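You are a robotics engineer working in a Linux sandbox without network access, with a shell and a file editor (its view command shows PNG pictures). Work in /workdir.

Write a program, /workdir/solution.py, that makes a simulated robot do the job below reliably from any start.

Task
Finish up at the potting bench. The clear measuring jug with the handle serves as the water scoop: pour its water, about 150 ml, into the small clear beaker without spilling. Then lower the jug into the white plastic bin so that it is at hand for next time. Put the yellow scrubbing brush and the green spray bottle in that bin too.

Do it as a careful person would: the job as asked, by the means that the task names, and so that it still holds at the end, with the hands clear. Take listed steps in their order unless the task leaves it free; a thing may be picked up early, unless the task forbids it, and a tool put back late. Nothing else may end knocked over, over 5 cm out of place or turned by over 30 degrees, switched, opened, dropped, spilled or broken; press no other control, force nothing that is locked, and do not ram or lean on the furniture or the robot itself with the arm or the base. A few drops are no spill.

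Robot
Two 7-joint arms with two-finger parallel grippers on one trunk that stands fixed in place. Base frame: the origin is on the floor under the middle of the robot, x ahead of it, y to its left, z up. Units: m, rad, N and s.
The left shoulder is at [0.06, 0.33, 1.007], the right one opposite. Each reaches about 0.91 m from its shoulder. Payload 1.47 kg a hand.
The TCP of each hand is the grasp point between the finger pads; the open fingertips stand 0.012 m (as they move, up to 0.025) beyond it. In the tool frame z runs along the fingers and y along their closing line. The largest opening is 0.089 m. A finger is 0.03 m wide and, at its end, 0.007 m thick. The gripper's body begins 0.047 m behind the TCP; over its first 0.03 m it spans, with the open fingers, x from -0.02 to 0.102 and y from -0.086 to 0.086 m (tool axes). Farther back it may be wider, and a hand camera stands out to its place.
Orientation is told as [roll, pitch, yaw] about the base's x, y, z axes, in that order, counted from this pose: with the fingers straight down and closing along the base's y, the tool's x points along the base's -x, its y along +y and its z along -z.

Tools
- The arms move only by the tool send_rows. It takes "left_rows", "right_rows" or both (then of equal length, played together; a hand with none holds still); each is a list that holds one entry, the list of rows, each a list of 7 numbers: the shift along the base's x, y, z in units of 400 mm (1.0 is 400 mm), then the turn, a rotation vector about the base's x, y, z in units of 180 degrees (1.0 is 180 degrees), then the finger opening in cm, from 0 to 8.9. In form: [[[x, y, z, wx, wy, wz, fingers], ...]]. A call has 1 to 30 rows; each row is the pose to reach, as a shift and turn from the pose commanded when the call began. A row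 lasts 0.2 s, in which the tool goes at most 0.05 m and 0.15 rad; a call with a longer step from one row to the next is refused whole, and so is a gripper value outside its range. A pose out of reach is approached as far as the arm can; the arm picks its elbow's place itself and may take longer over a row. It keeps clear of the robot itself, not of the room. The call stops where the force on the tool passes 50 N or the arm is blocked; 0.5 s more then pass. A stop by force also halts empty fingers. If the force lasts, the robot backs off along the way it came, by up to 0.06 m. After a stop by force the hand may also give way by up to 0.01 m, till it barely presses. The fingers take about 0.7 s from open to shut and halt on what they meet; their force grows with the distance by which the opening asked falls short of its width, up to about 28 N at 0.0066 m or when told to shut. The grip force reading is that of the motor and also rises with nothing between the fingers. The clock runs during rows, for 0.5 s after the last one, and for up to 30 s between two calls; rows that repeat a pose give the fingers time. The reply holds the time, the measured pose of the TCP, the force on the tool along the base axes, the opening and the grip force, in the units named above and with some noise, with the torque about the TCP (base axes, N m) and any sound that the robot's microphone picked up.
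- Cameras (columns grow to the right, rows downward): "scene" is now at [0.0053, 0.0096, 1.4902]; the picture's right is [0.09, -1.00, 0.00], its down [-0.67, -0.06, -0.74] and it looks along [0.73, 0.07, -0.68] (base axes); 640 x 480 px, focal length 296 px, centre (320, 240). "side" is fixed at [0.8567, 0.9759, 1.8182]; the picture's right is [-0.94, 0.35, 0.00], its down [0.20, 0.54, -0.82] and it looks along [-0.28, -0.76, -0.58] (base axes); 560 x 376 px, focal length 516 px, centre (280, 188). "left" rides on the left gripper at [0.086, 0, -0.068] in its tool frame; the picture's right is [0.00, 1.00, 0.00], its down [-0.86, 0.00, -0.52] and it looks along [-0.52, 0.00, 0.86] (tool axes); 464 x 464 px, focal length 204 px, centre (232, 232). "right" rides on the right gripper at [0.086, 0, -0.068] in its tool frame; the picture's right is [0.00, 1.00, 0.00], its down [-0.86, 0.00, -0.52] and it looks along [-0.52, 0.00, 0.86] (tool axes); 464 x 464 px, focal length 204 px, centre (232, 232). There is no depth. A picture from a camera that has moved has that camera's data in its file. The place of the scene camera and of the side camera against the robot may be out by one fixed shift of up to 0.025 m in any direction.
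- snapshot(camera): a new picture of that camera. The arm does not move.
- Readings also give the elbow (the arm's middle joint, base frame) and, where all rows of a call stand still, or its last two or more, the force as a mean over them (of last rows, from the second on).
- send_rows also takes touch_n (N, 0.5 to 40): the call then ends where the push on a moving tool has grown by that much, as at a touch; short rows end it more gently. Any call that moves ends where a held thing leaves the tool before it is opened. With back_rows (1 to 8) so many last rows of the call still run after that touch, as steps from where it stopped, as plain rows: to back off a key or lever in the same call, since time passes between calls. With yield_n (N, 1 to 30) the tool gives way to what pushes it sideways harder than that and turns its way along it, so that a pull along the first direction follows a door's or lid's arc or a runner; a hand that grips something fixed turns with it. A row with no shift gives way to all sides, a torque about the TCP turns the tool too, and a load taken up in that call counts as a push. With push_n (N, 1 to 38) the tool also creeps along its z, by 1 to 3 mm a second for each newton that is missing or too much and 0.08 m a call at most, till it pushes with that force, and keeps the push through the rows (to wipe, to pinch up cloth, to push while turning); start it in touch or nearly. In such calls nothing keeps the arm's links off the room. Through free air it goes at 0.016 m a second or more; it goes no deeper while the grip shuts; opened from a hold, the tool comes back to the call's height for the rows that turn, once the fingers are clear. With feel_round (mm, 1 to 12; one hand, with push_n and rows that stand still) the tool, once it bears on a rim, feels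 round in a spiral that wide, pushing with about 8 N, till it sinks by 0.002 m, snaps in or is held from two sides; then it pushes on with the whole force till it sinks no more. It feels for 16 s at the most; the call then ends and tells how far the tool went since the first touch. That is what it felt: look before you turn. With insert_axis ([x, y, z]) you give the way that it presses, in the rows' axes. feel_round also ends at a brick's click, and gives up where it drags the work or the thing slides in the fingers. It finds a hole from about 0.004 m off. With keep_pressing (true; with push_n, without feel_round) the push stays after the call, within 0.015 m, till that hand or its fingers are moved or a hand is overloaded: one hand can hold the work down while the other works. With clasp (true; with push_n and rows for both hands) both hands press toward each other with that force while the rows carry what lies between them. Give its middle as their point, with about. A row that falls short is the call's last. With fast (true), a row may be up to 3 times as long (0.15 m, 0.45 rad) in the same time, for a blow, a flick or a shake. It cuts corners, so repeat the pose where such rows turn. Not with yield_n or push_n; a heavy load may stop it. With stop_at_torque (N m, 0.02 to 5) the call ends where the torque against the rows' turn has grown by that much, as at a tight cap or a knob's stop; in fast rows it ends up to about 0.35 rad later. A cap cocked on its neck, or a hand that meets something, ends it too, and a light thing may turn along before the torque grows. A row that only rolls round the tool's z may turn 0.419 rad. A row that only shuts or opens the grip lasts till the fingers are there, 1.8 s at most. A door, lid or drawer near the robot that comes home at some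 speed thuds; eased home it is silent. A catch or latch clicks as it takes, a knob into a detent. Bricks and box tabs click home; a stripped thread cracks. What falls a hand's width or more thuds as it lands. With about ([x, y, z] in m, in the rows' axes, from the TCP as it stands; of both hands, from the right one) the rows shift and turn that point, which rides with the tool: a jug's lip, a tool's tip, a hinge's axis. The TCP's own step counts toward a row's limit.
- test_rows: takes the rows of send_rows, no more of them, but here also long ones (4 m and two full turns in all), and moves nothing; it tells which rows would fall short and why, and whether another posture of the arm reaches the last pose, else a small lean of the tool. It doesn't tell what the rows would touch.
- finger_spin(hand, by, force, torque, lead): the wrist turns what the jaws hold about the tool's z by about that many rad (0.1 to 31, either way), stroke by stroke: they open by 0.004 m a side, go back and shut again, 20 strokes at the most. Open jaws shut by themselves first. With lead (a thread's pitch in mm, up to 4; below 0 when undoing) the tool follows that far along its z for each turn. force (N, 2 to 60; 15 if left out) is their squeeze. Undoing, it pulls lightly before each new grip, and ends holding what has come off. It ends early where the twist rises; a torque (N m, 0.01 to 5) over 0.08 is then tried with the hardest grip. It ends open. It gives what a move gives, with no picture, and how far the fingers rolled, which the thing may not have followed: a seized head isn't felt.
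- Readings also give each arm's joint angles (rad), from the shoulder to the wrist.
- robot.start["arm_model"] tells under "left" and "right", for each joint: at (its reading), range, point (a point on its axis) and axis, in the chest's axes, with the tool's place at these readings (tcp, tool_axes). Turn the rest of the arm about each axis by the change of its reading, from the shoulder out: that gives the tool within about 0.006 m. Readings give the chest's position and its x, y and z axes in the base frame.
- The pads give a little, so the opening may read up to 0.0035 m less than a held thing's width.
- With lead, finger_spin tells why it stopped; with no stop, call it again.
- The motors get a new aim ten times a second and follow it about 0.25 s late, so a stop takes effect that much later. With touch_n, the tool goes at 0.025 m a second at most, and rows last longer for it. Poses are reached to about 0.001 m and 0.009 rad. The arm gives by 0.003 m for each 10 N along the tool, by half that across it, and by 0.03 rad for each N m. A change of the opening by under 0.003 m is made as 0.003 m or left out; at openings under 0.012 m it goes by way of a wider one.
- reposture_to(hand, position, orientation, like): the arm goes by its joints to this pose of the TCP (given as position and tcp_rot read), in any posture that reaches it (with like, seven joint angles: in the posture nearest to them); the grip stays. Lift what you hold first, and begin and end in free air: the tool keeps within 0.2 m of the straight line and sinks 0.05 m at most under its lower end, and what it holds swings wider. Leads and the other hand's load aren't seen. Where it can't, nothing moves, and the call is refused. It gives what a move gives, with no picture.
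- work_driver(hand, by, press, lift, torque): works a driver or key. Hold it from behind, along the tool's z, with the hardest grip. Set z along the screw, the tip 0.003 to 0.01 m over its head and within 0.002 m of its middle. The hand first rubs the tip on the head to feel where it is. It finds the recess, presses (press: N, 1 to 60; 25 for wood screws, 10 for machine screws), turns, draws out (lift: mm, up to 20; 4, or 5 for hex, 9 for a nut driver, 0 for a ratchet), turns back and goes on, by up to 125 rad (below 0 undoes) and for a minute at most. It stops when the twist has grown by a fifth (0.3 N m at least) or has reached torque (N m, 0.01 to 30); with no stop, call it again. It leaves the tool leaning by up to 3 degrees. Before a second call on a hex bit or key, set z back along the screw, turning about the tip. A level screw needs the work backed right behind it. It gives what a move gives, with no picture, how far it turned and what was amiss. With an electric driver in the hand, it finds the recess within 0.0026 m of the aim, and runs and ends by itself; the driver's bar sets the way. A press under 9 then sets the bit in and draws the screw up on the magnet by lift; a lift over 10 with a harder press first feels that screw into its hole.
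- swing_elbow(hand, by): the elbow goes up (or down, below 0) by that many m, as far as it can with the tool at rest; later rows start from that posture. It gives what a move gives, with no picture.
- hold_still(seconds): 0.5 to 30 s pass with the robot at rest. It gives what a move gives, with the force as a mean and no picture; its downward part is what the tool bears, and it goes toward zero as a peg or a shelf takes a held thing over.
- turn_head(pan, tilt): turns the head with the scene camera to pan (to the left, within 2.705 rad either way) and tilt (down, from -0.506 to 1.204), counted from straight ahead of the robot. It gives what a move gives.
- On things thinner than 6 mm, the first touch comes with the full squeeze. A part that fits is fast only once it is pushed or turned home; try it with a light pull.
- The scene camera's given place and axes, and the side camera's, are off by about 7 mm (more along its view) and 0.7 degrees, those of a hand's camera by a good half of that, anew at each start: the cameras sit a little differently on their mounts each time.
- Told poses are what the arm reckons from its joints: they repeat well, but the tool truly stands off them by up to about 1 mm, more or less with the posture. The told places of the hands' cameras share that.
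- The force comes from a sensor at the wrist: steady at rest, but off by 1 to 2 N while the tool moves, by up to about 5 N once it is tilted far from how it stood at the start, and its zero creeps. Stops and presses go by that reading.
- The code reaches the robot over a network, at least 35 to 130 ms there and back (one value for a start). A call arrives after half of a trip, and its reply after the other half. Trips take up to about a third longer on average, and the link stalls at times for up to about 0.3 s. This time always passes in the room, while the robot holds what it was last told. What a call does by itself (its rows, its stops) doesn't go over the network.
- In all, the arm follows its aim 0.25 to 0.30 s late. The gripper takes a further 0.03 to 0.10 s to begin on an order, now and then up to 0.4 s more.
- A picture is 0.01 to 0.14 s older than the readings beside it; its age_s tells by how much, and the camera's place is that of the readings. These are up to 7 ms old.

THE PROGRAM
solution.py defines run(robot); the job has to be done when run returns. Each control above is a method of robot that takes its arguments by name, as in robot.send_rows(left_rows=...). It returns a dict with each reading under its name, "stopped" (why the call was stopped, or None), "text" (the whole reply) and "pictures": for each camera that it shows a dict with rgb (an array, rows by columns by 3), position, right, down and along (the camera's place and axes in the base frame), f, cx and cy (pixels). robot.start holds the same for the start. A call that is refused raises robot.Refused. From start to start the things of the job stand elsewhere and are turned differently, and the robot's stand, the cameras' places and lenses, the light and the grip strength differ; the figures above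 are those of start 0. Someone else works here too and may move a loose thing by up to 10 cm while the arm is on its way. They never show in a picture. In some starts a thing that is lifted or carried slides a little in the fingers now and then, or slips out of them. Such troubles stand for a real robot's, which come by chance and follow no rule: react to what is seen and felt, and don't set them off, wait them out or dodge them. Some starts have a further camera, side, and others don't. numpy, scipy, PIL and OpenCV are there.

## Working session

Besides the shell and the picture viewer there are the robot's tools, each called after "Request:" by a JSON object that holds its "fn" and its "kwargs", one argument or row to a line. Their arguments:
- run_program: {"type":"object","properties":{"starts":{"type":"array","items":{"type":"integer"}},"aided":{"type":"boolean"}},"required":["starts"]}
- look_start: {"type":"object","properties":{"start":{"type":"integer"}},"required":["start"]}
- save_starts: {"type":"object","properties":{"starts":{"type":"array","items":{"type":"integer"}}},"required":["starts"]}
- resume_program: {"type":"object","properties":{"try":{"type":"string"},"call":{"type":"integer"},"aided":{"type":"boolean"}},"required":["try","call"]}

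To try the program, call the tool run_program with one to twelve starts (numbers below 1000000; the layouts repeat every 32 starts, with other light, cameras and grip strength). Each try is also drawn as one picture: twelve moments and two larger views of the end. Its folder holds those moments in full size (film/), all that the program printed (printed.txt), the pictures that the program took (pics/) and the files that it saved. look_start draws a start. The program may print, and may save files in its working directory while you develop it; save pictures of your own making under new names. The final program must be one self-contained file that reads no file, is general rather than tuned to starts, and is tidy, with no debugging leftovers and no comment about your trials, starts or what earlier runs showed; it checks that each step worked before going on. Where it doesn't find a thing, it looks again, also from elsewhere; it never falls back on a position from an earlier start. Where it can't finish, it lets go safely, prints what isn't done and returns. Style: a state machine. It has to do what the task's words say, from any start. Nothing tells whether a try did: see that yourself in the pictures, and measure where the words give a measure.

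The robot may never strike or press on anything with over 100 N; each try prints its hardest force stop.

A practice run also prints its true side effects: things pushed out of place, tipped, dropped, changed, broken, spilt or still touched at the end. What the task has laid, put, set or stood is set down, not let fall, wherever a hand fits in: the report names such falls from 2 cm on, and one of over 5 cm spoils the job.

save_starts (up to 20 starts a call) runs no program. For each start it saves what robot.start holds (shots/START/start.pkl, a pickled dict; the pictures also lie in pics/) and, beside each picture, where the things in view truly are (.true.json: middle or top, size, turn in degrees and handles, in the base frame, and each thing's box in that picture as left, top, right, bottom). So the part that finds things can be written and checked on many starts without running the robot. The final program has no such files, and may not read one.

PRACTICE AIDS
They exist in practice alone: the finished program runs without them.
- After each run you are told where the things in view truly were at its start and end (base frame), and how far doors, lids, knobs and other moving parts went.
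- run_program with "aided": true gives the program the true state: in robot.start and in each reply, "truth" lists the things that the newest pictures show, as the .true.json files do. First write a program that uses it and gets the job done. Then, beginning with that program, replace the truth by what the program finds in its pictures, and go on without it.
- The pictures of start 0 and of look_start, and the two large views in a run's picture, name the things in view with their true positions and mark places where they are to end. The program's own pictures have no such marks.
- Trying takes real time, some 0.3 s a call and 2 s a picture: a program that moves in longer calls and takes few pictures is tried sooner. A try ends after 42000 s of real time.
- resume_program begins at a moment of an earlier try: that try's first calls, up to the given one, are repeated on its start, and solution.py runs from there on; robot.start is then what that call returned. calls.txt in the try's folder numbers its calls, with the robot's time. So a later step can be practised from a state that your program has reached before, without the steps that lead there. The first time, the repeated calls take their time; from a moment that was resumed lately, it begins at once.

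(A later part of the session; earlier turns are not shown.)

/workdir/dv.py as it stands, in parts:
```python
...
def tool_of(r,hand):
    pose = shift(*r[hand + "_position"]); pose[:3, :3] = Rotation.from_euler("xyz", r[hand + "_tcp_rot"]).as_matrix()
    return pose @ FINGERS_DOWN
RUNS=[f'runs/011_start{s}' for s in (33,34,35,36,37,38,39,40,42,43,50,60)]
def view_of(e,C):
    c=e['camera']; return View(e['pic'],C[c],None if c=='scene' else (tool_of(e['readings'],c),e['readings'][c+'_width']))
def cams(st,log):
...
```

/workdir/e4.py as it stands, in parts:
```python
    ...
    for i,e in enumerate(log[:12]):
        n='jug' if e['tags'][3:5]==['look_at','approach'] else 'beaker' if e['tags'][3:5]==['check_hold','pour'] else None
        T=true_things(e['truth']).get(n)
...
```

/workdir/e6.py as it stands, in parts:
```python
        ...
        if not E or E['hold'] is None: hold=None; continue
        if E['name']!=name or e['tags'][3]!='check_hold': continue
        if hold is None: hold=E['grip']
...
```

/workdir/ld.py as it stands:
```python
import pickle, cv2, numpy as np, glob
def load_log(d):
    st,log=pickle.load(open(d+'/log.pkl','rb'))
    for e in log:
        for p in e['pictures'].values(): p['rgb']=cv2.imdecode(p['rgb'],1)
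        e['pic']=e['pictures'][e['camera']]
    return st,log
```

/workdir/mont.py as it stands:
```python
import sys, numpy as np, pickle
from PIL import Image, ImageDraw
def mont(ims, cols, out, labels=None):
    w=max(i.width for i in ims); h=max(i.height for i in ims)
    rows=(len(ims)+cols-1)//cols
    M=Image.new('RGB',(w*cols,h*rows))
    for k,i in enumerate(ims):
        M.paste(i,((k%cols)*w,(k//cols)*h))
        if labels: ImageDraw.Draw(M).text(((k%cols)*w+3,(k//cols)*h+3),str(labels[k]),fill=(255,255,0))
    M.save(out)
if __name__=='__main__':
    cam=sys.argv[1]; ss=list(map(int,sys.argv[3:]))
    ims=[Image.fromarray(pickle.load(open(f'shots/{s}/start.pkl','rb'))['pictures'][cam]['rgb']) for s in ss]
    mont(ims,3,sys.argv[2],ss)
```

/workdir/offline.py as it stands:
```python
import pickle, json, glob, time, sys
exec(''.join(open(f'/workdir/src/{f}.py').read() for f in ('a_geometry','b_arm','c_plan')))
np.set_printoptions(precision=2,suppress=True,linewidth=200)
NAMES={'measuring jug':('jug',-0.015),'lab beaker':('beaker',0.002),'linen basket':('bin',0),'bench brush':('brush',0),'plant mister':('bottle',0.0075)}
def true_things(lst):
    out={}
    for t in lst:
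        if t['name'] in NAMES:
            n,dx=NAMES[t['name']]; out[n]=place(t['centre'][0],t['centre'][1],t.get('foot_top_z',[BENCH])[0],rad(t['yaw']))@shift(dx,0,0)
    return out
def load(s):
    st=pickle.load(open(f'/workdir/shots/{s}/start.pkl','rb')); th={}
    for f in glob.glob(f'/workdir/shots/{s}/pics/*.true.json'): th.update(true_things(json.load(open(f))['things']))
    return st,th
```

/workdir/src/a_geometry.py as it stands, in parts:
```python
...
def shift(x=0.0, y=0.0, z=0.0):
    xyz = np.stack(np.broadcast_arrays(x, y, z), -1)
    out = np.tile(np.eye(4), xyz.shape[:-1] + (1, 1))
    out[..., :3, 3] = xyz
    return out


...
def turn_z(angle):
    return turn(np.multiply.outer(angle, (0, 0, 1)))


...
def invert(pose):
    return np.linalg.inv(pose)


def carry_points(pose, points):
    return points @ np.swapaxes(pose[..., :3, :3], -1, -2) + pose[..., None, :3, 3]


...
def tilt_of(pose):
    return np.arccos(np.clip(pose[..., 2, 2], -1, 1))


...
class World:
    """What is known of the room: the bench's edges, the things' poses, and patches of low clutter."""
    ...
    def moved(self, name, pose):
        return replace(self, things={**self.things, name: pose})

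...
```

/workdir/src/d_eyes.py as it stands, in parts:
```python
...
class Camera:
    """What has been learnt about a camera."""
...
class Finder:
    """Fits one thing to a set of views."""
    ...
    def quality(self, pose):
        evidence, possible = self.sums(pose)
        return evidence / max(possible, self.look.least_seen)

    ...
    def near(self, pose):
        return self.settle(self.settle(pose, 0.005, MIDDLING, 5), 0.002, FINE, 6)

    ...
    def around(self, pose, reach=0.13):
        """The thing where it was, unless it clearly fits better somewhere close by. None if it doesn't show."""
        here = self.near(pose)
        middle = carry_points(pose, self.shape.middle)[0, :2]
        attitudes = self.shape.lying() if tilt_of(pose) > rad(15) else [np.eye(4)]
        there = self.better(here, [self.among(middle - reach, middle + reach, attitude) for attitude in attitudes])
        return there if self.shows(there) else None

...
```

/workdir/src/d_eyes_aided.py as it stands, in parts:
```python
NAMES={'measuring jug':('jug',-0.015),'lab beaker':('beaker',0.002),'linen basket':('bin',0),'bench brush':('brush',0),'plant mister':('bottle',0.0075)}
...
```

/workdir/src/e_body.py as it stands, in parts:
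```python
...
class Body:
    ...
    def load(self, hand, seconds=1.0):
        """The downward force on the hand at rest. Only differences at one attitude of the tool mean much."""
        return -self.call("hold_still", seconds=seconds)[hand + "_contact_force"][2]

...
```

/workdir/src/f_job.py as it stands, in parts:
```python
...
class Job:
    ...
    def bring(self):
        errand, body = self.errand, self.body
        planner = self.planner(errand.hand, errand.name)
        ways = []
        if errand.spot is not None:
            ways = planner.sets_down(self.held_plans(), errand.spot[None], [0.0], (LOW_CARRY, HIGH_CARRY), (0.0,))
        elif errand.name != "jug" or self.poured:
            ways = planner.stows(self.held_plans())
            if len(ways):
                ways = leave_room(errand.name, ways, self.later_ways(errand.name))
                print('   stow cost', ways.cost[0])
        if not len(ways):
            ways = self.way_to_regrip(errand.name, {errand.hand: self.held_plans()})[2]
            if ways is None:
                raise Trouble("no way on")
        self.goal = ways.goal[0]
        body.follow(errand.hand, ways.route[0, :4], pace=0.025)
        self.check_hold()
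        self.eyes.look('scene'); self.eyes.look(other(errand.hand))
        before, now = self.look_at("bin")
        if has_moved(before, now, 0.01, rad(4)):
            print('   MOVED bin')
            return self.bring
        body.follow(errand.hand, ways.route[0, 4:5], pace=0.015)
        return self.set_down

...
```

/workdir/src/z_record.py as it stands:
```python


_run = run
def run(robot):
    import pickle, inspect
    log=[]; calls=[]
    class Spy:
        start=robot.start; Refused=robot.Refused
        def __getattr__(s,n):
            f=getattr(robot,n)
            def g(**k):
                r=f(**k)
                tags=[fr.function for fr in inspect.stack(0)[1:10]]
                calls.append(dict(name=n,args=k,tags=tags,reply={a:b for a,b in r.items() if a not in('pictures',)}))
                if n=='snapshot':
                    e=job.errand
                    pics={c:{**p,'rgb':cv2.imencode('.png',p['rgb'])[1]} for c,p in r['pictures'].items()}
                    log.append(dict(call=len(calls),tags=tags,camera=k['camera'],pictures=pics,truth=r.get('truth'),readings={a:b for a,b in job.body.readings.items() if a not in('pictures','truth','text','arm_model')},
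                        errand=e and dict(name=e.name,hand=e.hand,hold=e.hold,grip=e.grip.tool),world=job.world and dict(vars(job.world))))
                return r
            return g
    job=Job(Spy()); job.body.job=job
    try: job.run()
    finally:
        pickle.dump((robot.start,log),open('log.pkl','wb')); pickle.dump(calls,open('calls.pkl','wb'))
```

```bash
cd /workdir && export OMP_NUM_THREADS=1 && cat >> dv.py <<'E'
def calib(d):
    C,w=pickle.load(open('/workdir/v/cal.pkl','rb'))[d]
    return {c:Camera(**k) for c,k in C.items()},World(**w)
TN={v[0]:k for k,v in NAMES.items()}
CEN={'jug':(0.015,0,0.0725),'brush':(0,0,0.042),'bottle':(-0.0075,0,0.1125),'bin':(0,0,.05),'beaker':(0,0,.0475)}; HAN={'jug':(0.0955,0,0.08),'brush':(-0.0098,0,0.075)}
def errs(n,P,t):
    o=[np.round((carry_points(P,np.array([CEN[n]]))[0]-t['centre'])*1000).astype(int)]
    if n in HAN: o.append(np.round((carry_points(P,np.array([HAN[n]]))[0]-t['handles'][0])*1000).astype(int))
    return np.hstack(o+[round(np.degrees(tilt_of(P)))-t['tilt']])
def short(n,P,truth):
    t=[t for t in truth if t['name']==TN[n]]
    if P is None: return 'None'
    if not t: return '?'
    a=errs(n,P,t[0]); return f'{np.abs(a[:-1]).max()}/{a[-1]}'
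E
cat > e2.py <<'E'
from dv import *
for d in RUNS:
    st,log=load_log(d); C,w0=calib(d); print(d[-2:],end=' '); t0=time.time()
    for i,e in enumerate(log):
        if e['world'] is None: continue
        w=replace(w0,things=e['world']['things']); E=e['errand']
        if E and E['hold'] is not None: w=w.moved(E['name'],tool_of(e['readings'],E['hand'])@invert(E['hold']))
        tag=e['tags'][3:5]; V=[view_of(e,C)]
        if tag==['look_at','approach']: n=E['name']
        elif tag==['look_at','bring']: n='bin'; V+=[view_of(x,C) for x in log[i-2:i]]
        elif tag==['check_hold','pour']: n='beaker'
        elif tag[0]=='set_down': n=E['name']
        else: continue
        F=Finder(n,V,w); P=F.around(shift(0.004,-0.004)@w.things[n]@turn_z(0.05))
        print(f'{i}{n[:3]}{"*"*(tag[0]=="set_down")}',short(n,P,e['truth']),f'q{F.quality(F.near(w.things[n]) if P is None else P):.2f}',end=' | ')
    print(round(time.time()-t0))
E
python3 e2.py
```

```text
33 3jug 4/0 q0.83 | 4jug 1/0 q0.80 | 9bea 1/0 q0.60 | 10bea 1/0 q0.46 | 11bea 2/0 q0.52 | 15bin 6/0 q0.99 | 17jug* None q0.23 | 21bru 1/0 q1.00 | 22bru 1/0 q0.99 | 28bin 2/0 q0.99 | 30bru* 2/0 q0.99 | 34bot 4/0 q0.89 | 35bot 3/0 q0.88 | 41bin 4/0 q0.97 | 43bot* 1/0 q0.82 | 9
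34 3jug 1/0 q0.87 | 4jug 2/0 q0.84 | 9bea 3/0 q0.51 | 10bea 1/0 q0.57 | 11bea 2/0 q0.44 | 15bin 0/0 q0.99 | 17jug* None q0.13 | 21bru 1/0 q1.00 | 22bru 3/0 q1.00 | 26bru 1/0 q1.00 | 27bru 1/0 q1.00 | 33bin 0/0 q0.99 | 35bru* 1/0 q1.00 | 39bot 1/0 q0.89 | 40bot 1/0 q0.92 | 46bin 1/0 q0.96 | 48bot* 1/0 q0.71 | 7
35 3jug 1/0 q0.84 | 4jug 1/0 q0.84 | 9bea 1/0 q0.61 | 10bea 1/0 q0.46 | 11bea 1/0 q0.53 | 15bin 1/0 q0.99 | 17jug* None q0.26 | 21bru 1/0 q1.00 | 22bru 1/0 q0.99 | 28bin 2/0 q1.00 | 30bru* 2/0 q1.00 | 34bot 0/0 q0.83 | 35bot 0/0 q0.88 | 44bin 1/0 q0.97 | 46bot* None q-0.52 | 6
36 3jug 3/0 q0.79 | 4jug 1/0 q0.82 | 9bea 2/0 q0.68 | 10bea 2/0 q0.56 | 11bea 2/0 q0.62 | 15bin 3/0 q0.98 | 17jug* None q0.19 | 21jug None q0.22 | 22jug None q0.26 | 28bin 2/0 q0.99 | 30jug* None q0.15 | 34bru 1/0 q1.00 | 35bru 1/0 q1.00 | 41bin 2/0 q1.00 | 43bru* 2/0 q1.00 | 47bot 1/0 q0.86 | 48bot 1/0 q0.86 | 54bin 2/0 q0.98 | 56bot* 2/0 q0.56 | 10
37 3jug 3/0 q0.63 | 4jug 2/0 q0.64 | 9bea 3/0 q0.64 | 10bea 2/0 q0.45 | 11bea 2/0 q0.47 | 15bin 1/0 q0.98 | 17jug* None q0.13 | 21bru 2/0 q1.00 | 22bru 2/0 q0.99 | 26bru 2/0 q1.00 | 27bru 2/0 q0.99 | 33bin 2/0 q0.98 | 35bru* 3/0 q1.00 | 6
38 3jug 1/0 q0.82 | 4jug 1/0 q0.80 | 9bea 3/0 q0.57 | 10bea 3/0 q0.48 | 11bea 3/0 q0.51 | 15bin 1/0 q0.99 | 17jug* None q0.12 | 21bru 1/0 q1.00 | 22bru 1/0 q1.00 | 28bin 1/0 q0.99 | 30bru* 1/0 q1.00 | 34bot 1/0 q0.83 | 35bot 1/0 q0.78 | 6
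39 3jug 1/0 q0.83 | 4jug 2/0 q0.85 | 9bea 3/0 q0.58 | 10bea 3/0 q0.44 | 11bea 3/0 q0.43 | 15bin 2/0 q0.98 | 17jug* None q0.16 | 21bru 2/0 q1.00 | 22bru 1/0 q1.00 | 28bin 1/0 q0.99 | 30bru* 2/0 q0.99 | 34bot 3/0 q0.92 | 35bot 2/0 q0.94 | 41bin 4/0 q0.95 | 43bot* 4/0 q0.73 | 6
40 3jug 3/0 q0.70 | 4jug 1/0 q0.73 | 9bea 2/0 q0.58 | 10bea 2/0 q0.64 | 11bea 2/0 q0.52 | 19bru 1/0 q1.00 | 20bru 2/0 q1.00 | 26bin 1/0 q0.99 | 28bru* 2/0 q0.99 | 32bot 4/0 q0.89 | 33bot 3/0 q0.90 | 39bin 5/0 q0.98 | 41bot* 1/0 q0.78 | 5
42 3jug 2/0 q0.71 | 4jug 2/0 q0.74 | 10bin 5/0 q0.99 | 12jug* 3/0 q0.64 | 16jug 1/0 q0.84 | 17jug 2/0 q0.85 | 22bea 1/0 q0.66 | 23bea 1/0 q0.44 | 24bea 1/0 q0.55 | 28bin 3/0 q0.99 | 30jug* None q0.13 | 34bru 1/0 q1.00 | 35bru 1/0 q1.00 | 41bin 1/0 q0.99 | 43bru* 1/0 q0.99 | 47bot 3/0 q0.89 | 48bot 2/0 q0.89 | 54bin 3/0 q0.97 | 56bot* 2/0 q0.61 | 7
43 3jug 1/0 q0.79 | 4jug 1/0 q0.61 | 9bea 3/0 q0.68 | 10bea 1/0 q0.61 | 11bea 2/0 q0.61 | 15bin 1/0 q0.99 | 17jug* None q0.14 | 21bru 1/0 q1.00 | 22bru 1/0 q1.00 | 28bin 1/0 q0.99 | 30bru* 1/0 q1.00 | 34bot 6/0 q0.90 | 35bot 5/0 q0.90 | 41bin 1/0 q0.95 | 43bot* 4/0 q0.80 | 6
50 3jug 1/0 q0.82 | 4jug 1/0 q0.81 | 9bea 2/0 q0.57 | 10bea 2/0 q0.37 | 11bea 2/0 q0.46 | 15bin 1/0 q0.98 | 17jug* None q0.25 | 21bru 1/0 q0.99 | 22bru 1/0 q1.00 | 28bin 4/0 q0.99 | 30bru* 1/0 q1.00 | 34bot 7/0 q0.88 | 35bot 4/0 q0.87 | 41bin 1/0 q0.93 | 43bot* 1/0 q0.82 | 6
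60 3jug 1/0 q0.62 | 4jug 1/0 q0.75 | 9bea 3/0 q0.53 | 10bea 3/0 q0.53 | 11bea 3/0 q0.42 | 15bin 2/0 q0.99 | 17jug* None q0.25 | 21bru 1/0 q1.00 | 22bru 1/0 q1.00 | 28bin 2/0 q1.00 | 30bru* 1/0 q0.99 | 34bot 1/0 q0.92 | 35bot 0/0 q0.93 | 41bin 2/0 q0.96 | 43bot* 3/0 q0.66 | 6
```

```bash
cd /workdir && ls && wc -l src/* && cat build.sh && cat src/a_geometry.py
```

```text
__pycache__
after.py
an1.py
an2.py
base.py
build.sh
c1.py
c2.py
c3.py
c4.py
c5.py
col.py
dv.py
e1.py
e2.py
e3.py
e4.py
e5.py
e6.py
g1.py
g2.py
ld.py
mont.py
offline.py
old
op1.py
p_pour.py
pics
probe_head.py
rect.py
runs
seq.py
shots
solution.py
src
start0
summ.py
t1.py
trace.py
v
v3.py
watch.py
  303 src/a_geometry.py
  106 src/b_arm.py
  346 src/c_plan.py
  439 src/d_eyes.py
   36 src/d_eyes_aided.py
   89 src/e_body.py
  330 src/f_job.py
   25 src/z_record.py
 1674 total
#!/bin/bash
cd /workdir/src
case $1 in
 aided) cat a_geometry.py b_arm.py c_plan.py d_eyes_aided.py e_body.py f_job.py z_record.py > ../solution.py;;
 record) cat a_geometry.py b_arm.py c_plan.py d_eyes.py e_body.py f_job.py z_record.py > ../solution.py;;
 *) cat a_geometry.py b_arm.py c_plan.py d_eyes.py e_body.py f_job.py > ../solution.py;;
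esac
python3 -m py_compile ../solution.py && wc -l ../solution.py
"""Potting bench: pour the jug's water into the beaker, then put jug, brush and spray bottle in the bin.

The things are found by fitting their known shapes to the camera pictures. Every move is first played
through on a model of the arm, to keep it within reach and clear of the room. A state machine (Job)
runs the steps, checks each one, and goes back to looking whenever a check fails.
"""
import copy
import itertools
from dataclasses import dataclass, field, replace
from functools import cache, cached_property

import cv2
import numpy as np
from scipy import ndimage
from scipy.spatial.transform import Rotation

BENCH = 0.90          # height of the bench top
BENCH_DEPTH = 0.60
BIN_FLOOR = 0.004     # thickness of the bin's floor
HANDS = ("left", "right")
rad = np.radians


# ---------------------------------------------------------------- poses (4 x 4, in batches)

def shift(x=0.0, y=0.0, z=0.0):
    xyz = np.stack(np.broadcast_arrays(x, y, z), -1)
    out = np.tile(np.eye(4), xyz.shape[:-1] + (1, 1))
    out[..., :3, 3] = xyz
    return out


def turn(vector):
    vector = np.asarray(vector, float)
    out = np.tile(np.eye(4), vector.shape[:-1] + (1, 1))
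    out[..., :3, :3] = Rotation.from_rotvec(vector.reshape(-1, 3)).as_matrix().reshape(vector.shape + (3,))
    return out


def turn_x(angle):
    return turn(np.multiply.outer(angle, (1, 0, 0)))


def turn_y(angle):
    return turn(np.multiply.outer(angle, (0, 1, 0)))


def turn_z(angle):
    return turn(np.multiply.outer(angle, (0, 0, 1)))


def place(x, y, z, yaw=0.0):
    return shift(x, y, z) @ turn_z(yaw)


def invert(pose):
    return np.linalg.inv(pose)


def carry_points(pose, points):
    return points @ np.swapaxes(pose[..., :3, :3], -1, -2) + pose[..., None, :3, 3]


def difference(start, end):
    """The shift and the rotation vector, in base axes, that lead from one pose to another."""
    spin = end[..., :3, :3] @ np.swapaxes(start[..., :3, :3], -1, -2)
    vector = Rotation.from_matrix(spin.reshape(-1, 3, 3)).as_rotvec().reshape(spin.shape[:-1])
    return end[..., :3, 3] - start[..., :3, 3], vector


def advance(start, move, spin):
    out = turn(spin) @ start
    out[..., :3, 3] = start[..., :3, 3] + move
    return out


def has_moved(before, now, distance, angle):
    move, spin = difference(before, now)
    return length(move) > distance or length(spin) > angle


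def yaw_of(pose):
    return np.arctan2(pose[..., 1, 0], pose[..., 0, 0])


def tilt_of(pose):
    return np.arccos(np.clip(pose[..., 2, 2], -1, 1))


def wrap(angle):
    return (angle + np.pi) % (2 * np.pi) - np.pi


def length(vector):
    return np.linalg.norm(vector, axis=-1)


def combinations(*values):
    return np.array(list(itertools.product(*values)), float).T


FINGERS_DOWN = turn_y(np.pi)


# ---------------------------------------------------------------- the things' shapes

def ring(z, a, b=None, count=16, x=0.0):
    angle = np.linspace(0, 2 * np.pi, count, endpoint=False)
    return np.c_[x + a * np.cos(angle), (b or a) * np.sin(angle), np.full(count, z)]


def prism(outline, half_width):
    """An outline in the xz plane, drawn out along y."""
    return np.array([(x, side * half_width, z) for x, z in outline for side in (-1, 1)])


def rod(start, end, radius):
    ball = np.vstack([ring(radius * np.sin(a), radius * np.cos(a), count=8) for a in rad([-65, -25, 0, 25, 65])])
    return np.vstack([ball + start, ball + end])


def line(corners, step):
    """Evenly spaced points along a chain of corners."""
    corners = np.asarray(corners, float)
    run = np.r_[0, np.cumsum(length(np.diff(corners, axis=0)))]
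    at = np.linspace(0, run[-1], int(run[-1] / step) + 2)
    return np.stack([np.interp(at, run, column) for column in corners.T], -1)


def thin_out(points, count):
    chosen = [int(np.argmax(length(points - points.mean(0))))]
    distance = length(points - points[chosen[0]])
    while len(chosen) < count:
        chosen.append(int(np.argmax(distance)))
        distance = np.minimum(distance, length(points - points[chosen[-1]]))
    return points[chosen]


def hull_points(parts, count):
    """Points spread over a body that is made of convex parts."""
    between = [(part[:, None] * share + part[None] * (1 - share)).reshape(-1, 3)
               for part in parts for share in (0.25, 0.5)]
    return thin_out(np.vstack(between), count)


@dataclass
class Shape:
    """A kind of thing. Its frame stands in the middle of its foot, z up."""
    label: str
    height: float
    solids: list                                  # for clearance: (middle, half sizes, corner radius)
    points: np.ndarray = None                     # for clearance when it is carried
    parts: list = field(default_factory=list)     # what it looks like: (colour, corners of a convex part)
    falls: list = field(default_factory=list)     # the attitudes in which it may lie after a fall

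    @property
    def middle(self):
        return np.array([[0, 0, self.height / 2]])

    def lying(self):
        """Its poses after a fall, with its middle over the origin."""
        poses = [attitude @ shift(z=-self.height / 2) for attitude in self.falls]
        return [shift(z=-carry_points(pose, self.points)[:, 2].min()) @ pose for pose in poses]


JUG_HEIGHT, JUG_RIM, JUG_FOOT = 0.145, 0.0593, 0.0495
JUG_LIP = np.array([-0.0715, 0.0, 0.143])
BEAKER_HEIGHT, BEAKER_RIM = 0.095, 0.0345
BIN_HALF, BIN_HEIGHT = np.array([0.15, 0.18]), 0.10


def jug_rim():
    """The rim, from the lip round to the lip. The handle is at +x."""
    angle = rad(np.linspace(138, 0, 24))
    spout = [JUG_LIP, (-0.0703, 0.005, 0.143), (-0.0660, 0.0125, 0.1435), (-0.056, 0.0255, 0.1445)]
    half = np.vstack([spout, np.c_[JUG_RIM * np.cos(angle), JUG_RIM * np.sin(angle), np.full(24, JUG_HEIGHT)]])
    return np.vstack([half, half[-2::-1] * (1, -1, 1)])


JUG_HANDLE = np.array([(0.059, 0, 0.131), (0.082, 0, 0.131), (0.092, 0, 0.126), (0.096, 0, 0.115), (0.093, 0, 0.026)])


def jug_shape():
    wall = [ring(z, JUG_FOOT + (JUG_RIM - JUG_FOOT) * z / JUG_HEIGHT) for z in (0, 0.035, 0.07, 0.105)]
    points = np.vstack(wall + [line(jug_rim(), 0.02), line(JUG_HANDLE + (0.005, 0, 0), 0.02)])
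    solids = [((0, 0, 0.0725), (0.06, 0.06, 0.0725), 0.06), ((0.015, 0, 0.08), (0.087, 0.012, 0.065), 0.005)]
    falls = [turn_x(side * rad(86)) @ turn_z(-side * rad(26)) for side in (-1, 1)]
    return Shape("jug", JUG_HEIGHT, solids, points, [], falls)


def brush_shape():
    half = [(-0.0815, 0.012), (-0.074, 0.023), (0.038, 0.0315), (0.058, 0.024), (0.0815, 0.004)]
    block = np.array([(x, side * y, z) for x, y in half for side in (-1, 1) for z in (0.022, 0.036)])
    bar = [(-0.066, 0, 0.040), (-0.062, 0, 0.060), (-0.048, 0, 0.072), (0.030, 0, 0.072), (0.046, 0, 0.060),
           (0.054, 0, 0.040)]
    parts = [block] + [rod(a, b, 0.012) for a, b in zip(bar, bar[1:])]
    points = hull_points([np.vstack([block, block * (0.97, 0.95, 0)])] + parts[1:], 70)
    solids = [((0, 0, 0.018), (0.082, 0.032, 0.018), 0.015), ((-0.008, 0, 0.06), (0.072, 0.012, 0.024), 0.01)]
    return Shape("brush", 0.084, solids, points, [("yellow", part) for part in parts], turn_x(rad([-110, 110])))


def bottle_shape():
    """The nozzle and the trigger are at -x."""
    body = np.vstack([ring(0, 0.038, 0.023), ring(0.008, 0.041, 0.026), ring(0.06, 0.041, 0.026)])
    shoulder = np.vstack([ring(0.07, 0.041, 0.026), ring(0.085, 0.037, 0.024), ring(0.13, 0.0135)])
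    neck = np.vstack([ring(0.13, 0.0135), ring(0.152, 0.0135)])
    collar = np.vstack([ring(0.152, 0.0165), ring(0.172, 0.0165), ring(0.186, 0.013)])
    trigger = prism([(-0.034, 0.194), (-0.042, 0.194), (-0.047, 0.168), (-0.045, 0.149), (-0.04, 0.149)], 0.0045)
    nozzle = prism([(-0.057, 0.204), (-0.057, 0.221), (-0.044, 0.221), (-0.044, 0.204)], 0.0085)
    head = prism([(-0.043, 0.224), (0.022, 0.222), (0.033, 0.214), (0.036, 0.187), (-0.015, 0.19),
                  (-0.043, 0.198)], 0.012)
    tail = prism([(0.033, 0.214), (0.041, 0.179), (0.036, 0.177), (0.02, 0.187)], 0.012)
    parts = [("printed", body), ("green", shoulder), ("green", neck), ("orange", collar), ("orange", trigger),
             ("orange", nozzle), ("white", head), ("white", tail)]
    solids = [((0, 0, 0.05), (0.042, 0.027, 0.05), 0.022), ((0, 0, 0.125), (0.028, 0.02, 0.025), 0.018),
              ((-0.0075, 0, 0.187), (0.05, 0.016, 0.038), 0.005)]
    points = hull_points([part for _, part in parts], 70)
    return Shape("spray bottle", 0.225, solids, points, parts, turn_x(rad([-95, 95])))


def bin_shape():
    (a, b), h = BIN_HALF, BIN_HEIGHT / 2
    walls = [((side * (a - 0.003), 0, h), (0.003, b, h), 0.0) for side in (-1, 1)]
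    walls += [((0, side * (b - 0.003), h), (a, 0.003, h), 0.0) for side in (-1, 1)]
    edges = [line([(a, b, z), (-a, b, z), (-a, -b, z), (a, -b, z), (a, b, z)], 0.04) for z in (0, BIN_HEIGHT)]
    return Shape("bin", BIN_HEIGHT, walls, np.vstack(edges), [("white", np.vstack(edges))])


def beaker_shape():
    points = np.vstack([ring(0, BEAKER_RIM), ring(BEAKER_HEIGHT, BEAKER_RIM)])
    return Shape("beaker", BEAKER_HEIGHT, [((0, 0, BEAKER_HEIGHT / 2), (0.037, 0.037, BEAKER_HEIGHT / 2), 0.037)], points)


SHAPES = {"bin": bin_shape(), "brush": brush_shape(), "bottle": bottle_shape(), "jug": jug_shape(),
          "beaker": beaker_shape()}


def solids_at(name, pose):
    return [(pose @ shift(*middle), np.array(half), radius) for middle, half, radius in SHAPES[name].solids]


def box_solid(low, high):
    low, high = np.array(low, float), np.array(high, float)
    return shift(*(low + high) / 2), (high - low) / 2, 0.0


def post_solid(middle, radius, half_height):
    return shift(*middle), np.array([radius, radius, half_height]), radius


def clearance(points, radii, solids, horizon=0.06):
    """The least gap between each set of balls (sets, balls, 3) and the solids, up to the horizon."""
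    least = np.full(len(points), horizon, np.float32)
    points = points.astype(np.float32)
    middle = (points.max(1) + points.min(1)) / 2
    spread = length(points.max(1) - middle) + np.max(radii)

    def distance(at, pose, half, radius):
        local = np.abs((at - pose[:3, 3].astype(np.float32)) @ pose[:3, :3].astype(np.float32))
        x, y = local[..., 0] - np.float32(half[0] - radius), local[..., 1] - np.float32(half[1] - radius)
        side = np.hypot(np.maximum(x, 0), np.maximum(y, 0)) + np.minimum(np.maximum(x, y), 0) - np.float32(radius)
        top = local[..., 2] - np.float32(half[2])
        return np.hypot(np.maximum(side, 0), np.maximum(top, 0)) + np.minimum(np.maximum(side, top), 0)

    for solid in solids:
        near = distance(middle, *solid) - spread < least
        if near.any():
            least[near] = np.minimum(least[near], (distance(points[near], *solid) - radii).min(1))
    return least


@dataclass
class World:
    """What is known of the room: the bench's edges, the things' poses, and patches of low clutter."""
    front: float
    right_end: float
    things: dict
    clutter: list

    @property
    def wall(self):
        return self.front + BENCH_DEPTH

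    def furniture(self):
        return [box_solid((self.front, self.right_end, 0.0), (self.wall, 3.0, BENCH)),
                post_solid((0, 0, 1.1), 0.05, 0.5), box_solid((-0.2, -0.5, 0.0), (0.2, 0.5, 0.75))]

    def obstacles(self, without=None):
        solids = [box_solid((self.wall, -3.0, 0.0), (self.wall + 1, 3.0, 3.0))] + self.clutter
        for name, pose in self.things.items():
            if name != without:
                solids += solids_at(name, pose)
        return solids

    def moved(self, name, pose):
        return replace(self, things={**self.things, name: pose})

    def in_bin(self, name):
        local = carry_points(invert(self.things["bin"]) @ self.things[name], SHAPES[name].points)
        low = local[local[:, 2] < BIN_HEIGHT]
        return len(low) > 0 and bool((np.abs(low[:, :2]) < BIN_HALF + 0.012).all())
```

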